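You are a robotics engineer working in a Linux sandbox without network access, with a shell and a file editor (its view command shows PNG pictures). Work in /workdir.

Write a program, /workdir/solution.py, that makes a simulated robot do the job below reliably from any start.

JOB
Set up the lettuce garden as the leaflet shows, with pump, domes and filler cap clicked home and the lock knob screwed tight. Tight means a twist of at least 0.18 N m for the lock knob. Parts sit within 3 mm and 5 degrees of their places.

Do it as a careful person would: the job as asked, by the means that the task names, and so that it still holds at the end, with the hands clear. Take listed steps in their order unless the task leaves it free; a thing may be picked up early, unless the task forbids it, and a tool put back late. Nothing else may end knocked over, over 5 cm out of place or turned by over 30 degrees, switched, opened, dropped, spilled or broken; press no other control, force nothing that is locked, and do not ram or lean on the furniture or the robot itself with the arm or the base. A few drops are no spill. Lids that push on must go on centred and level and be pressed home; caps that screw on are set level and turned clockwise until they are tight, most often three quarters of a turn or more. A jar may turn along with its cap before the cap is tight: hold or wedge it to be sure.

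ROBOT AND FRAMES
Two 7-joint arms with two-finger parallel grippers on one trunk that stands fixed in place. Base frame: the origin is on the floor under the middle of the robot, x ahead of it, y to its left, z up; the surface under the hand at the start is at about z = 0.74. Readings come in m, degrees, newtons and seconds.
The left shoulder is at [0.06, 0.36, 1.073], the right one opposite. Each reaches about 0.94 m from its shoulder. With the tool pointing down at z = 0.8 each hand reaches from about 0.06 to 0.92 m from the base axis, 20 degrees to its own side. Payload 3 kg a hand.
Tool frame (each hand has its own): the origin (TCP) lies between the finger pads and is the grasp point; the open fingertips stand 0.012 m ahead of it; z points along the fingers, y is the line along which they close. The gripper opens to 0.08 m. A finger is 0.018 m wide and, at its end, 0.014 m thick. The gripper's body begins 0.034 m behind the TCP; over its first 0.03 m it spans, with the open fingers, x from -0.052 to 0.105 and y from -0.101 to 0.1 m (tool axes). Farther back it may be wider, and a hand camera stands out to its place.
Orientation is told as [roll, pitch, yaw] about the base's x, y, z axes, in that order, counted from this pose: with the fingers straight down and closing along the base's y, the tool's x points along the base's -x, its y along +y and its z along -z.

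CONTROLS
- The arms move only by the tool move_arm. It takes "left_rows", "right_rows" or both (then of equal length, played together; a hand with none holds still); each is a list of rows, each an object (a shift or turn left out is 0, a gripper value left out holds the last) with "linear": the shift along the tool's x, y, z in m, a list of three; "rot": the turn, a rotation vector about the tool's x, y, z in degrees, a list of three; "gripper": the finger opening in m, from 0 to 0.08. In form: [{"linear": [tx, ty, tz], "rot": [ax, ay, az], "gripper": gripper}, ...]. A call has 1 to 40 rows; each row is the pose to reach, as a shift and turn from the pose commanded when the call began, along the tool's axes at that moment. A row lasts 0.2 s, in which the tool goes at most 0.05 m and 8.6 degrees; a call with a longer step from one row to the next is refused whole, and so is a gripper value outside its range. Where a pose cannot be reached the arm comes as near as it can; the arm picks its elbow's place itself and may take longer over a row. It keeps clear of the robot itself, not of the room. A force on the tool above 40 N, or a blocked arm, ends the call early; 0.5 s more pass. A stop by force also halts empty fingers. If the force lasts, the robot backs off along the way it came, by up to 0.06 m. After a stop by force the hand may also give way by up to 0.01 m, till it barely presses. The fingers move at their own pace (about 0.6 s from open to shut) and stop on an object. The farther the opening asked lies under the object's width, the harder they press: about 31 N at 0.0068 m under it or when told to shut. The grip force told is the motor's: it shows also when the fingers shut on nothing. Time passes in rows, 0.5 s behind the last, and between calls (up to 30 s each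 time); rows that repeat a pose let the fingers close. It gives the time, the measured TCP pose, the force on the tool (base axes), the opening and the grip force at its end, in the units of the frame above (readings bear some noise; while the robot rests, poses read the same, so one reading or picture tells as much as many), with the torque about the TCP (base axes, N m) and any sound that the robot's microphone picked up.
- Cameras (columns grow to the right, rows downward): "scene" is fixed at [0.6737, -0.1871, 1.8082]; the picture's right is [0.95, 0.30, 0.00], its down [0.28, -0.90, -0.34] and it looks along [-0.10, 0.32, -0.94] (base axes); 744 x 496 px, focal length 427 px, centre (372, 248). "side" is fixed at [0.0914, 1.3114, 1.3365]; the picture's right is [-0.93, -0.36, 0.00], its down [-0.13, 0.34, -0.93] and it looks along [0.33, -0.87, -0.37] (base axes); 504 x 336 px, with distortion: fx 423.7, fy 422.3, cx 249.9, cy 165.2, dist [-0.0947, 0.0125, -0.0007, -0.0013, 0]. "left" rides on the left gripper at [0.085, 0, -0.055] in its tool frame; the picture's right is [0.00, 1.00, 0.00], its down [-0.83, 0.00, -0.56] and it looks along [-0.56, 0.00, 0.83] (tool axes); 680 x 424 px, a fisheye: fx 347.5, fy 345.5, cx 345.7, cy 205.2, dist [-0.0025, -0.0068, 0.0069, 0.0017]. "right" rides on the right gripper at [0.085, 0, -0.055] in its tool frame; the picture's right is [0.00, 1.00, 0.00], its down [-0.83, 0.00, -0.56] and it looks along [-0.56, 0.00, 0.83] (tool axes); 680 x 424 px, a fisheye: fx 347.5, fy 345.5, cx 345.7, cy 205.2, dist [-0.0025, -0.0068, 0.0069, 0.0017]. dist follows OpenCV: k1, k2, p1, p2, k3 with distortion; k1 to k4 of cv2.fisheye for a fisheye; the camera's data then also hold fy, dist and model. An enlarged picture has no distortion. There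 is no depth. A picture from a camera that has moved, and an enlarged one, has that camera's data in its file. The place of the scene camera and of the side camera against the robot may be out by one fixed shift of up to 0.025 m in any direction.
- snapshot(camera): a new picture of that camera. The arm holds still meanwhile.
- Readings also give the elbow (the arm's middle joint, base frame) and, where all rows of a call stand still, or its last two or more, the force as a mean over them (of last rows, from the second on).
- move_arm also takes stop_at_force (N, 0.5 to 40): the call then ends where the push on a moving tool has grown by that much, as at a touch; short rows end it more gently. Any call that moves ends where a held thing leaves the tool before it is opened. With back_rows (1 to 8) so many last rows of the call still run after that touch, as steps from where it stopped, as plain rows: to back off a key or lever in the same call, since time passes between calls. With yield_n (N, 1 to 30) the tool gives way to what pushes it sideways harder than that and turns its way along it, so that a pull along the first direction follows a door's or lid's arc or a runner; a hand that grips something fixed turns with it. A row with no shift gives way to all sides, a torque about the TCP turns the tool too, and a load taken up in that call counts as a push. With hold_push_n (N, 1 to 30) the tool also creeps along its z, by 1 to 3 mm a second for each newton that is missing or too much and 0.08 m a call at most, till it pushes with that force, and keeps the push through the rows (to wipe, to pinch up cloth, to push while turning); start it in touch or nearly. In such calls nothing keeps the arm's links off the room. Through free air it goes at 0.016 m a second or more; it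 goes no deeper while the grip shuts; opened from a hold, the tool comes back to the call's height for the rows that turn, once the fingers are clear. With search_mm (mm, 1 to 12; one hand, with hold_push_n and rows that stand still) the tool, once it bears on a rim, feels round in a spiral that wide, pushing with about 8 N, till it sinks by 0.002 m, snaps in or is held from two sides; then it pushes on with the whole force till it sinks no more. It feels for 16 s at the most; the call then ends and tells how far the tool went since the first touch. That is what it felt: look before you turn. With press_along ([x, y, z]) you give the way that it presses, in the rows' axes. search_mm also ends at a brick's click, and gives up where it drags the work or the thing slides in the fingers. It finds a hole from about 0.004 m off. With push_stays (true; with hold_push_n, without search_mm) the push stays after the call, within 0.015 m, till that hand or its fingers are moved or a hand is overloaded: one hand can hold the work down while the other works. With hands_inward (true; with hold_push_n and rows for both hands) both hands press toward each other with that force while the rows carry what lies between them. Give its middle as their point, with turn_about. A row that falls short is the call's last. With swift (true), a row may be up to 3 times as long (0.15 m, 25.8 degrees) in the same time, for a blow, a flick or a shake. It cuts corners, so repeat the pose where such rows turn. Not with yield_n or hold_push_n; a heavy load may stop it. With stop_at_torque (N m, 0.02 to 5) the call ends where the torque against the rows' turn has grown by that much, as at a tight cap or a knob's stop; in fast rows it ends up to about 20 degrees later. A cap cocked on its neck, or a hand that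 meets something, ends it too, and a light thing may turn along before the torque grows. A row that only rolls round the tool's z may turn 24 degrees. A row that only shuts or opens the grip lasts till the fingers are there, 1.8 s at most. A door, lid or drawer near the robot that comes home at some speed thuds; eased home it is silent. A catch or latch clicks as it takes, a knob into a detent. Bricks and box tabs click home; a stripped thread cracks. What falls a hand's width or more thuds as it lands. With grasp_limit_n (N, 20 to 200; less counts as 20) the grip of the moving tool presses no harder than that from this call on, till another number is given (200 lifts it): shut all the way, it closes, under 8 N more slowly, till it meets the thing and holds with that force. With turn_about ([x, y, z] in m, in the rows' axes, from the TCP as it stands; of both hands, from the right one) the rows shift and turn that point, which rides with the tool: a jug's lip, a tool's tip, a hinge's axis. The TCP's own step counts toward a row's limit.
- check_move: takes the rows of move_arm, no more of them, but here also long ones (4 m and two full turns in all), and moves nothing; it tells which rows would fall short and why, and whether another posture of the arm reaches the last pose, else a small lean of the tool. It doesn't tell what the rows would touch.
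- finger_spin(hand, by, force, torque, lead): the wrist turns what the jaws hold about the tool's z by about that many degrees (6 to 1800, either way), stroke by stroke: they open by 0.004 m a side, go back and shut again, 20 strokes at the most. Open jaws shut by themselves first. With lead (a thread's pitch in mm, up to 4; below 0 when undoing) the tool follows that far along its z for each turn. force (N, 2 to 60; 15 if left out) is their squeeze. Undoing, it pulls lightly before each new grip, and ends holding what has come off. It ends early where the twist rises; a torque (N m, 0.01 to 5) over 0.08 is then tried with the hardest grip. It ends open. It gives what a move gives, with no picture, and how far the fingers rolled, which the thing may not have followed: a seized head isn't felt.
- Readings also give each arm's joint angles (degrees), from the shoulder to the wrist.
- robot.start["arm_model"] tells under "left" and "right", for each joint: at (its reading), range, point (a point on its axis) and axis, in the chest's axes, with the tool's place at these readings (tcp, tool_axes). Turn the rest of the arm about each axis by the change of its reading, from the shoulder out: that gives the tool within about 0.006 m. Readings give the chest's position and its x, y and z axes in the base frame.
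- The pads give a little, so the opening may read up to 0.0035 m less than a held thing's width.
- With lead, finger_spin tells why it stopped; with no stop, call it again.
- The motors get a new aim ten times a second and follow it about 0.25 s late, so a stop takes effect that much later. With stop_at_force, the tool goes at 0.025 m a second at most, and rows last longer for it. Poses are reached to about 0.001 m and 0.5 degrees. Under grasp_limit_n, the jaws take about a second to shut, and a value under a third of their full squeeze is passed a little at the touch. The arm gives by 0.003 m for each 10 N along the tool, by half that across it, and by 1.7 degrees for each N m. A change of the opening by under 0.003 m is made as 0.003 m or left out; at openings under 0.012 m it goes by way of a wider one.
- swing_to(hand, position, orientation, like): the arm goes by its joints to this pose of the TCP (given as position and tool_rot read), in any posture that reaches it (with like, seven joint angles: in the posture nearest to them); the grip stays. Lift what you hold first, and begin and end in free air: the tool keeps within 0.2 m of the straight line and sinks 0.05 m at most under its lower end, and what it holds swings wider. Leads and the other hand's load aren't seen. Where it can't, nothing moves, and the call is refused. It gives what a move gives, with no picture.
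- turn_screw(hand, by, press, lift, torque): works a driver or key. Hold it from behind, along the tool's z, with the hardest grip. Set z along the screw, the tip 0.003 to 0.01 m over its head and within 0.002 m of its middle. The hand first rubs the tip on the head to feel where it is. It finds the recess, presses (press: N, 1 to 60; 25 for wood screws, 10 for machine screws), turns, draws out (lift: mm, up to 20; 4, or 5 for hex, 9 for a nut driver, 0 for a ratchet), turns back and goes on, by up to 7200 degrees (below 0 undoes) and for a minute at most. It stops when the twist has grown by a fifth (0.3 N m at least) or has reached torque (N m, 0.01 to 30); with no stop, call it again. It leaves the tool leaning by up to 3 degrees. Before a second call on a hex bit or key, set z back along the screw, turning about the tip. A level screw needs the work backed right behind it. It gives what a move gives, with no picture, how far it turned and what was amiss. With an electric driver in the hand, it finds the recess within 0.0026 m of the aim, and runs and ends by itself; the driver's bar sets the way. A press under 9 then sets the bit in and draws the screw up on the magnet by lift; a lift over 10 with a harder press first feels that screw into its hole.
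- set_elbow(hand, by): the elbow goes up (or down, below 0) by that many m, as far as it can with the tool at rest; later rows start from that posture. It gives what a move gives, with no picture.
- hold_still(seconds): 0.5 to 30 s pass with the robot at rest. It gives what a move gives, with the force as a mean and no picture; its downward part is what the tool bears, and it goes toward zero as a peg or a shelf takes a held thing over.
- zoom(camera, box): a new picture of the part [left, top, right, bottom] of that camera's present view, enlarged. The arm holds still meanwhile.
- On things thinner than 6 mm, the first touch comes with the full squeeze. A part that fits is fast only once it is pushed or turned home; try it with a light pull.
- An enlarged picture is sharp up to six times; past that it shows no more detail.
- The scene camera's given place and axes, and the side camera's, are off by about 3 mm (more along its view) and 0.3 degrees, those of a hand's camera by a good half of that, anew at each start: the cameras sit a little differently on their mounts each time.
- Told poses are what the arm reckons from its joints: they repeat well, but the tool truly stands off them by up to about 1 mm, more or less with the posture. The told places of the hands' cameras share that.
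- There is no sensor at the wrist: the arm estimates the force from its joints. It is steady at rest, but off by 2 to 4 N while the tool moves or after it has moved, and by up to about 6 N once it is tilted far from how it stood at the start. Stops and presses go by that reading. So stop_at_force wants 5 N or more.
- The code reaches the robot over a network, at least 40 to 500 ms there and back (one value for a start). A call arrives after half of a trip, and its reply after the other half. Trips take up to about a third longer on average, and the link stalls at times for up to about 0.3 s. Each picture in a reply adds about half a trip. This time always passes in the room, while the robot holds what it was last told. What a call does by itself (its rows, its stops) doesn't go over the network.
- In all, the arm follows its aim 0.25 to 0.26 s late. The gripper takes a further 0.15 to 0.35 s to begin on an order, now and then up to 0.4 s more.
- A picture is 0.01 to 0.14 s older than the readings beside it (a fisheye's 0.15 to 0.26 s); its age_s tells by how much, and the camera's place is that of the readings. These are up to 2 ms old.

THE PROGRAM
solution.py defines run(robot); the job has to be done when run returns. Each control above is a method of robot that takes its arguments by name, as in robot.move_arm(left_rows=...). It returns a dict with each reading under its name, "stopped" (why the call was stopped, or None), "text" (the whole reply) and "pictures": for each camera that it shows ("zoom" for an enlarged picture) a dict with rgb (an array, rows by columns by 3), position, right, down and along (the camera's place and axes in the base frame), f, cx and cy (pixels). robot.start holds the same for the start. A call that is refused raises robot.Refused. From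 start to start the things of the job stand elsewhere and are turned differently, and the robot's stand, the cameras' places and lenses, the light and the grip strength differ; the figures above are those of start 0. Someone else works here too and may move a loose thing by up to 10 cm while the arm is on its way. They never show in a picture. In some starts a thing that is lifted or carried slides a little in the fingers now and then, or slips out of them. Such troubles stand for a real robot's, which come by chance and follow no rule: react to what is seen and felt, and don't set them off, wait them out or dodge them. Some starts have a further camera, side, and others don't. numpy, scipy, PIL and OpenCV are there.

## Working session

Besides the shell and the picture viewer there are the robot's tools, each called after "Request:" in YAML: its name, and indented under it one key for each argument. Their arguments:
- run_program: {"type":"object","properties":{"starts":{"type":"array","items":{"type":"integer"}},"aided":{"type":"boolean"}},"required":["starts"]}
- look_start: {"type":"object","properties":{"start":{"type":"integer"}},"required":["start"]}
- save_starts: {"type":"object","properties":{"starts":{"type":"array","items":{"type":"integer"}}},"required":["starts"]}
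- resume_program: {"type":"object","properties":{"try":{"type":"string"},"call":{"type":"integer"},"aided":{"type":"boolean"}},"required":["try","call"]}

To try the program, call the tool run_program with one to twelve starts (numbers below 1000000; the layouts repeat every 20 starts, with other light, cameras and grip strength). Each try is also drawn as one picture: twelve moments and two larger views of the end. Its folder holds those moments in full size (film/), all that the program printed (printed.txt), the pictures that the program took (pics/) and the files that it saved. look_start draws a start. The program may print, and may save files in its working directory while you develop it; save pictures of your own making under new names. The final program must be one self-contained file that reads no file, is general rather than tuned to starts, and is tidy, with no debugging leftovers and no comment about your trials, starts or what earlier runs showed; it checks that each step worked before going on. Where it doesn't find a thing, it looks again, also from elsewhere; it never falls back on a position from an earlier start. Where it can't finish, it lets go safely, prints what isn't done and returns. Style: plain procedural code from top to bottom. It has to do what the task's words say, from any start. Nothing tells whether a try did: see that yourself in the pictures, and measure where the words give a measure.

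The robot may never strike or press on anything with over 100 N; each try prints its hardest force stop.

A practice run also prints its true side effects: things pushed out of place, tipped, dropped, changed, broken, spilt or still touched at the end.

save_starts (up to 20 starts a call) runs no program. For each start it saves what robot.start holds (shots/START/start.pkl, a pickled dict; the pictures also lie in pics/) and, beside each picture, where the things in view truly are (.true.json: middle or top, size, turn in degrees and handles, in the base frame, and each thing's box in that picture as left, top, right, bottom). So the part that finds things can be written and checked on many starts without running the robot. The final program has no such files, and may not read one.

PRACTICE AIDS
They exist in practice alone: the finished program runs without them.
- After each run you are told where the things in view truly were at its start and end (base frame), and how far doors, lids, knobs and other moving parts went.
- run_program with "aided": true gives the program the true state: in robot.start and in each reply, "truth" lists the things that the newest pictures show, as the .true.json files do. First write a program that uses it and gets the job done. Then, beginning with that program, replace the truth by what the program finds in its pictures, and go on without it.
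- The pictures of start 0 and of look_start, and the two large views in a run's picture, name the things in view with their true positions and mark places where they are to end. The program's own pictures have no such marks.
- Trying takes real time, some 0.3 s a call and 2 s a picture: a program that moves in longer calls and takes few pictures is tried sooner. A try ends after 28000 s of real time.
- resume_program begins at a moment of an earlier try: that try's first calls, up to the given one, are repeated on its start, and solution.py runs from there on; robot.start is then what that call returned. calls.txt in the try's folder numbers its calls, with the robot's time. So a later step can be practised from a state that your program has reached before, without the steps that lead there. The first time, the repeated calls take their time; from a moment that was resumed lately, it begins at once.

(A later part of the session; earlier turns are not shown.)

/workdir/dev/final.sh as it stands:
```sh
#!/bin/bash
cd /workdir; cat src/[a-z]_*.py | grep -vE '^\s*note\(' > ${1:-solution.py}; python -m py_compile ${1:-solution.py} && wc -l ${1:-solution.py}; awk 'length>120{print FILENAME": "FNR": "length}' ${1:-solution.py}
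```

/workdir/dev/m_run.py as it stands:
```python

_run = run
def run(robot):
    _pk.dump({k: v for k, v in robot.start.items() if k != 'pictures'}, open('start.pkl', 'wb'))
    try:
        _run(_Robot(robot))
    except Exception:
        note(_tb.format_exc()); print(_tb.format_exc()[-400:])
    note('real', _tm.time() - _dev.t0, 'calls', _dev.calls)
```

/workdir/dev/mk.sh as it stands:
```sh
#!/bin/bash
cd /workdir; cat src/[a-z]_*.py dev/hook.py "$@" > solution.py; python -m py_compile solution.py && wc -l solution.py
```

```bash
cd /workdir && cp dev/src_050/*.py src/ && dev/final.sh /tmp/f.py && cmp /tmp/f.py dev/final_051.py && dev/mk.sh dev/m_run.py && df -h /workdir | tail -1
```

```text
1523 /tmp/f.py
1598 solution.py
/dev/vda        252G   17G   65G  20% /
```

Request:
run_program:
  starts: [163,164,165,166,167,168,169,170,171,172,173,174]

```text
start 163: the program ran to its end; ended at 1306 s after 731 calls; force stops 0; side effects: none; picture: runs/063_start163/film.png
truly, at the start (base frame, m): garden base middle [0.634, 0.02, 0.782], turned 169.0 degrees; grow deck middle [0.712, 0.315, 0.757], turned -90.0 degrees; water gauge middle [0.675, 0.175, 0.785], turned -90.0 degrees; grow basket middle [0.612, 0.387, 0.771], turned -90.0 degrees; seed plug middle [0.553, 0.387, 0.774], turned -90.0 degrees; grow basket middle [0.612, 0.319, 0.771], turned -90.0 degrees; seed plug middle [0.553, 0.319, 0.774], turned -90.0 degrees; grow basket middle [0.612, 0.251, 0.771], turned -90.0 degrees; seed plug middle [0.553, 0.251, 0.774], turned -90.0 degrees; grow basket middle [0.612, 0.183, 0.771], turned -90.0 degrees; seed plug middle [0.553, 0.183, 0.774], turned -90.0 degrees; lamp post middle [0.73, -0.447, 0.859], turned -95.0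 degrees; lamp hood middle [0.697, -0.302, 0.757], turned -95.0 degrees; water pump middle [0.74, 0.175, 0.768], turned -90.0 degrees; grow dome middle [0.535, -0.117, 0.758], turned -31.0 degrees; grow dome middle [0.563, -0.277, 0.762], turned -95.0 degrees
truly, at the end (base frame, m): garden base middle [0.634, 0.019, 0.782], turned 169.0 degrees; grow deck middle [0.637, 0.033, 0.832], turned 169.0 degrees; water gauge middle [0.631, -0.003, 0.811], turned -41.0 degrees; grow basket middle [0.703, 0.049, 0.812], turned -55.0 degrees; seed plug middle [0.702, 0.049, 0.819], turned -115.0 degrees; grow basket middle [0.693, -0.006, 0.812], turned -148.0 degrees; seed plug middle [0.693, -0.005, 0.819], turned -117.0 degrees; grow basket middle [0.581, 0.071, 0.812], turned -59.0 degrees; seed plug middle [0.58, 0.071, 0.819], turned -116.0 degrees; grow basket middle [0.571, 0.017, 0.812], turned -88.0 degrees; seed plug middle [0.572, 0.016, 0.819], turned -56.0 degrees; lamp post middle [0.623, -0.039, 0.881], turned -101.0 degrees; lamp hood middle [0.634, 0.013, 0.978], turned 169.0 degrees; water pump middle [0.637, 0.033, 0.77], turned -11.0 degrees; grow dome middle [0.571, 0.017, 0.855], turned -28.0 degrees; grow dome middle [0.581, 0.071, 0.855], turned -76.0 degrees
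At the cap: the cap is not where it was.
The lettuce garden is set up.

start 164: the program ran to its end; ended at 1388 s after 712 calls; force stops 0; side effects: none; picture: runs/063_start164/film.png
truly, at the start (base frame, m): garden base middle [0.59, -0.006, 0.782], turned -93.0 degrees; grow deck middle [0.612, 0.315, 0.757], turned -90.0 degrees; water gauge middle [0.575, 0.175, 0.785], turned -90.0 degrees; grow basket middle [0.512, 0.387, 0.771], turned -90.0 degrees; seed plug middle [0.453, 0.387, 0.774], turned -90.0 degrees; grow basket middle [0.512, 0.319, 0.771], turned -90.0 degrees; seed plug middle [0.453, 0.319, 0.774], turned -90.0 degrees; grow basket middle [0.512, 0.251, 0.771], turned -90.0 degrees; seed plug middle [0.453, 0.251, 0.774], turned -90.0 degrees; grow basket middle [0.512, 0.183, 0.771], turned -90.0 degrees; seed plug middle [0.453, 0.183, 0.774], turned -90.0 degrees; lamp post middle [0.637, -0.41, 0.859], turned -85.0 degrees; lamp hood middle [0.577, -0.273, 0.757], turned -85.0 degrees; water pump middle [0.64, 0.175, 0.768], turned -90.0 degrees; grow dome middle [0.449, -0.092, 0.758], turned 159.0 degrees; grow dome middle [0.44, -0.274, 0.762], turned -85.0 degrees
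truly, at the end (base frame, m): garden base middle [0.591, -0.008, 0.782], turned -93.0 degrees; grow deck middle [0.578, -0.007, 0.832], turned -93.0 degrees; water gauge middle [0.614, -0.009, 0.811], turned -93.0 degrees; grow basket middle [0.554, 0.056, 0.812], turned -49.0 degrees; seed plug middle [0.552, 0.056, 0.819], turned -67.0 degrees; grow basket middle [0.608, 0.054, 0.812], turned -138.0 degrees; seed plug middle [0.607, 0.054, 0.819], turned -65.0 degrees; grow basket middle [0.547, -0.068, 0.812], turned -47.0 degrees; seed plug middle [0.547, -0.068, 0.819], turned -64.0 degrees; grow basket middle [0.601, -0.069, 0.812], turned -63.0 degrees; seed plug middle [0.6, -0.069, 0.819], turned -91.0 degrees; lamp post middle [0.65, -0.011, 0.881], turned -93.0 degrees; lamp hood middle [0.598, -0.008, 0.978], turned -93.0 degrees; water pump middle [0.577, -0.007, 0.77], turned -93.0 degrees; grow dome middle [0.601, -0.069, 0.855], turned 156.0 degrees; grow dome middle [0.547, -0.068, 0.855], turned -87.0 degrees
The lettuce garden is set up.

start 165: the program ran to its end; ended at 1366 s after 713 calls; force stops 0; side effects: none; picture: runs/063_start165/film.png
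truly, at the start (base frame, m): garden base middle [0.541, 0.055, 0.782], turned -90.0 degrees; grow deck middle [0.562, 0.365, 0.757], turned -90.0 degrees; water gauge middle [0.525, 0.225, 0.785], turned -90.0 degrees; grow basket middle [0.462, 0.437, 0.771], turned -90.0 degrees; seed plug middle [0.403, 0.437, 0.774], turned -90.0 degrees; grow basket middle [0.462, 0.369, 0.771], turned -90.0 degrees; seed plug middle [0.403, 0.369, 0.774], turned -90.0 degrees; grow basket middle [0.462, 0.301, 0.771], turned -90.0 degrees; seed plug middle [0.403, 0.301, 0.774], turned -90.0 degrees; grow basket middle [0.462, 0.233, 0.771], turned -90.0 degrees; seed plug middle [0.403, 0.233, 0.774], turned -90.0 degrees; lamp post middle [0.597, -0.379, 0.859], turned -90.0 degrees; lamp hood middle [0.55, -0.237, 0.757], turned -90.0 degrees; water pump middle [0.59, 0.225, 0.768], turned -90.0 degrees; grow dome middle [0.411, -0.036, 0.758], turned -13.0 degrees; grow dome middle [0.414, -0.225, 0.762], turned -90.0 degrees
truly, at the end (base frame, m): garden base middle [0.543, 0.055, 0.782], turned -91.0 degrees; grow deck middle [0.53, 0.054, 0.832], turned -91.0 degrees; water gauge middle [0.566, 0.053, 0.811], turned -90.0 degrees; grow basket middle [0.559, 0.117, 0.812], turned -110.0 degrees; seed plug middle [0.559, 0.116, 0.819], turned -91.0 degrees; grow basket middle [0.505, 0.116, 0.812], turned -46.0 degrees; seed plug middle [0.505, 0.116, 0.819], turned -62.0 degrees; grow basket middle [0.502, -0.007, 0.812], turned -136.0 degrees; seed plug middle [0.503, -0.008, 0.819], turned -61.0 degrees; grow basket middle [0.556, -0.009, 0.812], turned -62.0 degrees; seed plug middle [0.557, -0.009, 0.819], turned -93.0 degrees; lamp post middle [0.602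, 0.053, 0.881], turned -91.0 degrees; lamp hood middle [0.55, 0.054, 0.978], turned -92.0 degrees; water pump middle [0.529, 0.055, 0.77], turned -91.0 degrees; grow dome middle [0.556, -0.009, 0.855], turned -45.0 degrees; grow dome middle [0.502, -0.007, 0.855], turned -81.0 degrees
The lettuce garden is set up.

start 166: the program ran to its end; ended at 1426 s after 726 calls; force stops 0; side effects: none; picture: runs/063_start166/film.png
truly, at the start (base frame, m): garden base middle [0.559, 0.04, 0.782], turned 31.0 degrees; grow deck middle [0.612, 0.365, 0.757], turned -90.0 degrees; water gauge middle [0.575, 0.225, 0.785], turned -90.0 degrees; grow basket middle [0.512, 0.437, 0.771], turned -90.0 degrees; seed plug middle [0.453, 0.437, 0.774], turned -90.0 degrees; grow basket middle [0.512, 0.369, 0.771], turned -90.0 degrees; seed plug middle [0.453, 0.369, 0.774], turned -90.0 degrees; grow basket middle [0.512, 0.301, 0.771], turned -90.0 degrees; seed plug middle [0.453, 0.301, 0.774], turned -90.0 degrees; grow basket middle [0.512, 0.233, 0.771], turned -90.0 degrees; seed plug middle [0.453, 0.233, 0.774], turned -90.0 degrees; lamp post middle [0.656, -0.35, 0.859], turned -86.0 degrees; lamp hood middle [0.6, -0.212, 0.757], turned -86.0 degrees; water pump middle [0.64, 0.225, 0.768], turned -90.0 degrees; grow dome middle [0.458, -0.143, 0.762], turned -86.0 degrees; grow dome middle [0.463, -0.209, 0.762], turned -86.0 degrees
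truly, at the end (base frame, m): garden base middle [0.559, 0.04, 0.782], turned 31.0 degrees; grow deck middle [0.567, 0.029, 0.832], turned 31.0 degrees; water gauge middle [0.548, 0.06, 0.811], turned -119.0 degrees; grow basket middle [0.499, 0.02, 0.812], turned -102.0 degrees; seed plug middle [0.498, 0.02, 0.819], turned -86.0 degrees; grow basket middle [0.528, -0.026, 0.812], turned -104.0 degrees; seed plug middle [0.529, -0.026, 0.819], turned -119.0 degrees; grow basket middle [0.633, 0.038, 0.812], turned -103.0 degrees; seed plug middle [0.632, 0.037, 0.819], turned -117.0 degrees; grow basket middle [0.606, 0.085, 0.812], turned -133.0 degrees; seed plug middle [0.606, 0.084, 0.819], turned -88.0 degrees; lamp post middle [0.529, 0.09, 0.881], turned -59.0 degrees; lamp hood middle [0.556, 0.046, 0.978], turned 31.0 degrees; water pump middle [0.567, 0.028, 0.77], turned -149.0 degrees; grow dome middle [0.606, 0.085, 0.855], turned -104.0 degrees; grow dome middle [0.633, 0.038, 0.855], turned -51.0 degrees
At the dome: the dome is not where it was.
The lettuce garden is set up.

start 167: the program ran to its end; ended at 1390 s after 716 calls; force stops 0; side effects: none; picture: runs/063_start167/film.png
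truly, at the start (base frame, m): garden base middle [0.636, -0.069, 0.782], turned -86.0 degrees; grow deck middle [0.712, 0.254, 0.757], turned -92.0 degrees; water gauge middle [0.67, 0.115, 0.785], turned -92.0 degrees; grow basket middle [0.614, 0.329, 0.771], turned -92.0 degrees; seed plug middle [0.555, 0.331, 0.774], turned -92.0 degrees; grow basket middle [0.612, 0.261, 0.771], turned -92.0 degrees; seed plug middle [0.553, 0.263, 0.774], turned -92.0 degrees; grow basket middle [0.61, 0.193, 0.771], turned -92.0 degrees; seed plug middle [0.551, 0.195, 0.774], turned -92.0 degrees; grow basket middle [0.608, 0.125, 0.771], turned -92.0 degrees; seed plug middle [0.549, 0.127, 0.774], turned -92.0 degrees; lamp post middle [0.745, -0.455, 0.859], turned -90.0 degrees; lamp hood middle [0.699, -0.313, 0.757], turned -90.0 degrees; water pump middle [0.735, 0.113, 0.768], turned -92.0 degrees; grow dome middle [0.501, -0.27, 0.758], turned 105.0 degrees; grow dome middle [0.562, -0.301, 0.762], turned -90.0 degrees
truly, at the end (base frame, m): garden base middle [0.637, -0.07, 0.782], turned -86.0 degrees; grow deck middle [0.623, -0.071, 0.832], turned -86.0 degrees; water gauge middle [0.659, -0.069, 0.811], turned -89.0 degrees; grow basket middle [0.592, -0.011, 0.812], turned -43.0 degrees; seed plug middle [0.593, -0.011, 0.819], turned -87.0 degrees; grow basket middle [0.647, -0.007, 0.812], turned -132.0 degrees; seed plug middle [0.648, -0.007, 0.819], turned -117.0 degrees; grow basket middle [0.6, -0.135, 0.812], turned -133.0 degrees; seed plug middle [0.6, -0.135, 0.819], turned -118.0 degrees; grow basket middle [0.653, -0.131, 0.812], turned -26.0 degrees; seed plug middle [0.653, -0.131, 0.819], turned -87.0 degrees; lamp post middle [0.696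, -0.066, 0.881], turned -86.0 degrees; lamp hood middle [0.644, -0.069, 0.978], turned -87.0 degrees; water pump middle [0.623, -0.071, 0.77], turned -86.0 degrees; grow dome middle [0.592, -0.011, 0.855], turned 111.0 degrees; grow dome middle [0.653, -0.131, 0.855], turned -103.0 degrees
The lettuce garden is set up.

start 168: the program ran to its end; ended at 1430 s after 807 calls; force stops 2, the hardest at 40 N; side effects: none; picture: runs/063_start168/film.png
truly, at the start (base frame, m): garden base middle [0.589, 0.05, 0.782], turned 86.0 degrees; grow deck middle [0.671, 0.353, 0.757], turned -90.0 degrees; water gauge middle [0.634, 0.213, 0.785], turned -90.0 degrees; grow basket middle [0.57, 0.424, 0.771], turned -90.0 degrees; seed plug middle [0.511, 0.424, 0.774], turned -90.0 degrees; grow basket middle [0.571, 0.356, 0.771], turned -90.0 degrees; seed plug middle [0.512, 0.356, 0.774], turned -90.0 degrees; grow basket middle [0.571, 0.288, 0.771], turned -90.0 degrees; seed plug middle [0.512, 0.288, 0.774], turned -90.0 degrees; grow basket middle [0.571, 0.22, 0.771], turned -90.0 degrees; seed plug middle [0.512, 0.22, 0.774], turned -90.0 degrees; lamp post middle [0.741, -0.365, 0.859], turned -82.0 degrees; lamp hood middle [0.674, -0.231, 0.757], turned -82.0 degrees; water pump middle [0.699, 0.213, 0.768], turned -90.0 degrees; grow dome middle [0.528, -0.174, 0.762], turned -82.0 degrees; grow dome middle [0.538, -0.24, 0.762], turned -82.0 degrees
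truly, at the end (base frame, m): garden base middle [0.589, 0.051, 0.782], turned 87.0 degrees; grow deck middle [0.603, 0.051, 0.832], turned 87.0 degrees; water gauge middle [0.568, 0.052, 0.811], turned -94.0 degrees; grow basket middle [0.573, -0.01, 0.812], turned -94.0 degrees; seed plug middle [0.572, -0.01, 0.819], turned -94.0 degrees; grow basket middle [0.626, -0.014, 0.812], turned -35.0 degrees; seed plug middle [0.627, -0.014, 0.819], turned -64.0 degrees; grow basket middle [0.635, 0.111, 0.812], turned -139.0 degrees; seed plug middle [0.634, 0.11, 0.819], turned -64.0 degrees; grow basket middle [0.58, 0.114, 0.812], turned -48.0 degrees; seed plug middle [0.58, 0.115, 0.819], turned -79.0 degrees; lamp post middle [0.53, 0.055, 0.881], turned -93.0 degrees; lamp hood middle [0.582, 0.051, 0.978], turned 86.0 degrees; water pump middle [0.602, 0.05, 0.77], turned -93.0 degrees; grow dome middle [0.58, 0.114, 0.855], turned -85.0 degrees; grow dome middle [0.635, 0.111, 0.855], turned -40.0 degrees
At the pump: the pump has slipped.
At the pump: the pump did not click home.
The lettuce garden is set up.

start 169: the program ran to its end; ended at 1304 s after 717 calls; force stops 0; side effects: none; picture: runs/063_start169/film.png
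truly, at the start (base frame, m): garden base middle [0.517, 0.092, 0.782], turned 150.0 degrees; grow deck middle [0.616, 0.408, 0.757], turned -92.0 degrees; water gauge middle [0.575, 0.269, 0.785], turned -92.0 degrees; grow basket middle [0.518, 0.483, 0.771], turned -92.0 degrees; seed plug middle [0.459, 0.485, 0.774], turned -92.0 degrees; grow basket middle [0.516, 0.415, 0.771], turned -92.0 degrees; seed plug middle [0.457, 0.417, 0.774], turned -92.0 degrees; grow basket middle [0.514, 0.347, 0.771], turned -92.0 degrees; seed plug middle [0.455, 0.349, 0.774], turned -92.0 degrees; grow basket middle [0.512, 0.279, 0.771], turned -92.0 degrees; seed plug middle [0.453, 0.281, 0.774], turned -92.0 degrees; lamp post middle [0.669, -0.315, 0.859], turned -94.0 degrees; lamp hood middle [0.633, -0.17, 0.757], turned -94.0 degrees; water pump middle [0.64, 0.268, 0.768], turned -92.0 degrees; grow dome middle [0.523, -0.073, 0.762], turned -49.0 degrees; grow dome middle [0.498, -0.148, 0.762], turned -94.0 degrees
truly, at the end (base frame, m): garden base middle [0.516, 0.092, 0.782], turned 150.0 degrees; grow deck middle [0.523, 0.104, 0.832], turned 150.0 degrees; water gauge middle [0.505, 0.073, 0.811], turned -61.0 degrees; grow basket middle [0.481, 0.159, 0.812], turned -49.0 degrees; seed plug middle [0.455, 0.113, 0.819], turned -92.0 degrees; grow basket middle [0.563, 0.049, 0.812], turned -89.0 degrees; seed plug middle [0.482, 0.159, 0.819], turned -123.0 degrees; grow basket middle [0.59, 0.096, 0.812], turned -79.0 degrees; seed plug middle [0.591, 0.096, 0.819], turned -121.0 degrees; grow basket middle [0.455, 0.113, 0.812], turned -77.0 degrees; seed plug middle [0.563, 0.049, 0.819], turned -75.0 degrees; lamp post middle [0.487, 0.041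, 0.881], turned -120.0 degrees; lamp hood middle [0.513, 0.087, 0.978], turned 150.0 degrees; water pump middle [0.523, 0.105, 0.77], turned -29.0 degrees; grow dome middle [0.455, 0.113, 0.855], turned -80.0 degrees; grow dome middle [0.481, 0.159, 0.855], turned -110.0 degrees
The lettuce garden is set up.

start 170: the program ran to its end; ended at 1302 s after 711 calls; force stops 0; side effects: none; picture: runs/063_start170/film.png
truly, at the start (base frame, m): garden base middle [0.662, -0.021, 0.782], turned -95.0 degrees; grow deck middle [0.708, 0.307, 0.757], turned -88.0 degrees; water gauge middle [0.677, 0.165, 0.785], turned -88.0 degrees; grow basket middle [0.605, 0.375, 0.771], turned -88.0 degrees; seed plug middle [0.546, 0.372, 0.774], turned -88.0 degrees; grow basket middle [0.608, 0.307, 0.771], turned -88.0 degrees; seed plug middle [0.549, 0.304, 0.774], turned -88.0 degrees; grow basket middle [0.611, 0.239, 0.771], turned -88.0 degrees; seed plug middle [0.552, 0.236, 0.774], turned -88.0 degrees; grow basket middle [0.613, 0.171, 0.771], turned -88.0 degrees; seed plug middle [0.554, 0.168, 0.774], turned -88.0 degrees; lamp post middle [0.745, -0.417, 0.859], turned -92.0 degrees; lamp hood middle [0.702, -0.274, 0.757], turned -92.0 degrees; water pump middle [0.742, 0.168, 0.768], turned -88.0 degrees; grow dome middle [0.539, -0.092, 0.758], turned -154.0 degrees; grow dome middle [0.566, -0.258, 0.762], turned -92.0 degrees
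truly, at the end (base frame, m): garden base middle [0.664, -0.021, 0.782], turned -95.0 degrees; grow deck middle [0.65, -0.02, 0.832], turned -95.0 degrees; water gauge middle [0.686, -0.024, 0.811], turned -93.0 degrees; grow basket middle [0.628, 0.044, 0.812], turned -139.0 degrees; seed plug middle [0.629, 0.044, 0.819], turned -65.0 degrees; grow basket middle [0.682, 0.039, 0.812], turned -48.0 degrees; seed plug middle [0.683, 0.039, 0.819], turned -66.0 degrees; grow basket middle [0.617, -0.079, 0.812], turned -138.0 degrees; seed plug middle [0.618, -0.079, 0.819], turned -64.0 degrees; grow basket middle [0.672, -0.084, 0.812], turned -48.0 degrees; seed plug middle [0.671, -0.083, 0.819], turned -80.0 degrees; lamp post middle [0.722, -0.027, 0.881], turned -95.0 degrees; lamp hood middle [0.67, -0.023, 0.978], turned -95.0 degrees; water pump middle [0.65, -0.02, 0.77], turned -95.0 degrees; grow dome middle [0.672, -0.084, 0.855], turned -174.0 degrees; grow dome middle [0.617, -0.079, 0.855], turned -96.0 degrees
The lettuce garden is set up.

start 171: the program ran to its end; ended at 1449 s after 711 calls; force stops 0; side effects: none; picture: runs/063_start171/film.png
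truly, at the start (base frame, m): garden base middle [0.513, 0.084, 0.782], turned -83.0 degrees; grow deck middle [0.565, 0.404, 0.757], turned -87.0 degrees; water gauge middle [0.535, 0.262, 0.785], turned -87.0 degrees; grow basket middle [0.461, 0.471, 0.771], turned -87.0 degrees; seed plug middle [0.402, 0.468, 0.774], turned -87.0 degrees; grow basket middle [0.464, 0.403, 0.771], turned -87.0 degrees; seed plug middle [0.406, 0.4, 0.774], turned -87.0 degrees; grow basket middle [0.468, 0.335, 0.771], turned -87.0 degrees; seed plug middle [0.409, 0.332, 0.774], turned -87.0 degrees; grow basket middle [0.471, 0.267, 0.771], turned -87.0 degrees; seed plug middle [0.412, 0.264, 0.774], turned -87.0 degrees; lamp post middle [0.588, -0.311, 0.859], turned -91.0 degrees; lamp hood middle [0.543, -0.168, 0.757], turned -91.0 degrees; water pump middle [0.6, 0.265, 0.768], turned -87.0 degrees; grow dome middle [0.359, 0.032, 0.758], turned 107.0 degrees; grow dome middle [0.407, -0.154, 0.762], turned -91.0 degrees
truly, at the end (base frame, m): garden base middle [0.514, 0.084, 0.782], turned -83.0 degrees; grow deck middle [0.501, 0.082, 0.832], turned -83.0 degrees; water gauge middle [0.537, 0.086, 0.811], turned -95.0 degrees; grow basket middle [0.481, 0.016, 0.812], turned -57.0 degrees; seed plug middle [0.481, 0.016, 0.819], turned -81.0 degrees; grow basket middle [0.521, 0.147, 0.812], turned -125.0 degrees; seed plug middle [0.52, 0.147, 0.819], turned -65.0 degrees; grow basket middle [0.466, 0.141, 0.812], turned -126.0 degrees; seed plug middle [0.466, 0.141, 0.819], turned -66.0 degrees; grow basket middle [0.535, 0.023, 0.812], turned -36.0 degrees; seed plug middle [0.535, 0.023, 0.819], turned -83.0 degrees; lamp post middle [0.573, 0.091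, 0.881], turned -83.0 degrees; lamp hood middle [0.52, 0.086, 0.978], turned -84.0 degrees; water pump middle [0.5, 0.082, 0.77], turned -83.0 degrees; grow dome middle [0.466, 0.141, 0.855], turned 113.0 degrees; grow dome middle [0.535, 0.023, 0.855], turned -84.0 degrees
The lettuce garden is set up.

start 172: the program ran to its end; ended at 1253 s after 736 calls; force stops 0; side effects: none; picture: runs/063_start172/film.png
truly, at the start (base frame, m): garden base middle [0.695, 0.098, 0.782], turned -80.0 degrees; grow deck middle [0.712, 0.415, 0.757], turned -90.0 degrees; water gauge middle [0.675, 0.275, 0.785], turned -90.0 degrees; grow basket middle [0.612, 0.487, 0.771], turned -90.0 degrees; seed plug middle [0.553, 0.487, 0.774], turned -90.0 degrees; grow basket middle [0.612, 0.419, 0.771], turned -90.0 degrees; seed plug middle [0.553, 0.419, 0.774], turned -90.0 degrees; grow basket middle [0.612, 0.351, 0.771], turned -90.0 degrees; seed plug middle [0.553, 0.351, 0.774], turned -90.0 degrees; grow basket middle [0.612, 0.283, 0.771], turned -90.0 degrees; seed plug middle [0.553, 0.283, 0.774], turned -90.0 degrees; lamp post middle [0.751, -0.29, 0.859], turned -88.0 degrees; lamp hood middle [0.699, -0.149, 0.757], turned -88.0 degrees; water pump middle [0.74, 0.275, 0.768], turned -90.0 degrees; grow dome middle [0.5, -0.075, 0.758], turned 160.0 degrees; grow dome middle [0.563, -0.142, 0.762], turned -88.0 degrees
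truly, at the end (base frame, m): garden base middle [0.696, 0.098, 0.782], turned -79.0 degrees; grow deck middle [0.683, 0.095, 0.832], turned -79.0 degrees; water gauge middle [0.719, 0.101, 0.811], turned -95.0 degrees; grow basket middle [0.722, 0.039, 0.812], turned -80.0 degrees; seed plug middle [0.721, 0.039, 0.819], turned -95.0 degrees; grow basket middle [0.668, 0.029, 0.812], turned -126.0 degrees; seed plug middle [0.669, 0.028, 0.819], turned -67.0 degrees; grow basket middle [0.646, 0.151, 0.812], turned -121.0 degrees; seed plug middle [0.645, 0.151, 0.819], turned -63.0 degrees; grow basket middle [0.698, 0.16, 0.812], turned -48.0 degrees; seed plug middle [0.698, 0.161, 0.819], turned -93.0 degrees; lamp post middle [0.754, 0.108, 0.881], turned -79.0 degrees; lamp hood middle [0.702, 0.099, 0.978], turned -80.0 degrees; water pump middle [0.682, 0.095, 0.77], turned -79.0 degrees; grow dome middle [0.646, 0.151, 0.855], turned 156.0 degrees; grow dome middle [0.698, 0.16, 0.855], turned -32.0 degrees
The lettuce garden is set up.

start 173: the program ran to its end; ended at 1363 s after 726 calls; force stops 0; side effects: none; picture: runs/063_start173/film.png
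truly, at the start (base frame, m): garden base middle [0.57, 0.023, 0.782], turned 3.0 degrees; grow deck middle [0.613, 0.307, 0.757], turned -91.0 degrees; water gauge middle [0.575, 0.168, 0.785], turned -91.0 degrees; grow basket middle [0.514, 0.38, 0.771], turned -91.0 degrees; seed plug middle [0.455, 0.381, 0.774], turned -91.0 degrees; grow basket middle [0.513, 0.312, 0.771], turned -91.0 degrees; seed plug middle [0.454, 0.313, 0.774], turned -91.0 degrees; grow basket middle [0.513, 0.244, 0.771], turned -91.0 degrees; seed plug middle [0.454, 0.245, 0.774], turned -91.0 degrees; grow basket middle [0.512, 0.176, 0.771], turned -91.0 degrees; seed plug middle [0.453, 0.177, 0.774], turned -91.0 degrees; lamp post middle [0.663, -0.426, 0.859], turned -94.0 degrees; lamp hood middle [0.625, -0.281, 0.757], turned -94.0 degrees; water pump middle [0.64, 0.167, 0.768], turned -91.0 degrees; grow dome middle [0.603, -0.114, 0.758], turned -65.0 degrees; grow dome middle [0.49, -0.261, 0.762], turned -94.0 degrees
truly, at the end (base frame, m): garden base middle [0.572, 0.025, 0.782], turned 4.0 degrees; grow deck middle [0.573, 0.012, 0.832], turned 4.0 degrees; water gauge middle [0.571, 0.048, 0.811], turned -87.0 degrees; grow basket middle [0.513, -0.019, 0.812], turned -132.0 degrees; seed plug middle [0.513, -0.019, 0.819], turned -117.0 degrees; grow basket middle [0.51, 0.035, 0.812], turned -132.0 degrees; seed plug middle [0.509, 0.036, 0.819], turned -118.0 degrees; grow basket middle [0.636, -0.012, 0.812], turned -133.0 degrees; seed plug middle [0.636, -0.013, 0.819], turned -118.0 degrees; grow basket middle [0.634, 0.043, 0.812], turned -132.0 degrees; seed plug middle [0.634, 0.043, 0.819], turned -87.0 degrees; lamp post middle [0.569, 0.084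, 0.881], turned -86.0 degrees; lamp hood middle [0.572, 0.032, 0.978], turned 3.0 degrees; water pump middle [0.573, 0.011, 0.77], turned 4.0 degrees; grow dome middle [0.634, 0.043, 0.855], turned -62.0 degrees; grow dome middle [0.636, -0.012, 0.855], turned -120.0 degrees
At the dome: the dome is not where it was.
The lettuce garden is set up.

start 174: the program ran to its end; ended at 1646 s after 761 calls; force stops 0; side effects: none; picture: runs/063_start174/film.png
truly, at the start (base frame, m): garden base middle [0.707, 0.101, 0.782], turned -99.0 degrees; grow deck middle [0.762, 0.415, 0.757], turned -90.0 degrees; water gauge middle [0.725, 0.275, 0.785], turned -90.0 degrees; grow basket middle [0.662, 0.487, 0.771], turned -90.0 degrees; seed plug middle [0.603, 0.487, 0.774], turned -90.0 degrees; grow basket middle [0.662, 0.419, 0.771], turned -90.0 degrees; seed plug middle [0.603, 0.419, 0.774], turned -90.0 degrees; grow basket middle [0.662, 0.351, 0.771], turned -90.0 degrees; seed plug middle [0.603, 0.351, 0.774], turned -90.0 degrees; grow basket middle [0.662, 0.283, 0.771], turned -90.0 degrees; seed plug middle [0.603, 0.283, 0.774], turned -90.0 degrees; lamp post middle [0.84, -0.329, 0.859], turned -80.0 degrees; lamp hood middle [0.769, -0.197, 0.757], turned -80.0 degrees; water pump middle [0.79, 0.275, 0.768], turned -90.0 degrees; grow dome middle [0.561, -0.025, 0.758], turned 46.0 degrees; grow dome middle [0.633, -0.209, 0.762], turned -80.0 degrees
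truly, at the end (base frame, m): garden base middle [0.709, 0.098, 0.782], turned -99.0 degrees; grow deck middle [0.696, 0.1, 0.832], turned -99.0 degrees; water gauge middle [0.731, 0.093, 0.811], turned -84.0 degrees; grow basket middle [0.659, 0.043, 0.812], turned -98.0 degrees; seed plug middle [0.713, 0.034, 0.819], turned -85.0 degrees; grow basket middle [0.733, 0.157, 0.812], turned -57.0 degrees; seed plug middle [0.659, 0.044, 0.819], turned -117.0 degrees; grow basket middle [0.68, 0.165, 0.812], turned -56.0 degrees; seed plug middle [0.68, 0.165, 0.819], turned -115.0 degrees; grow basket middle [0.712, 0.034, 0.812], turned -55.0 degrees; seed plug middle [0.734, 0.157, 0.819], turned -84.0 degrees; lamp post middle [0.767, 0.088, 0.881], turned -99.0 degrees; lamp hood middle [0.715, 0.097, 0.978], turned -100.0 degrees; water pump middle [0.695, 0.1, 0.77], turned -99.0 degrees; grow dome middle [0.68, 0.165, 0.855], turned 36.0 degrees; grow dome middle [0.733, 0.157, 0.855], turned -75.0 degrees
The lettuce garden is set up.
```

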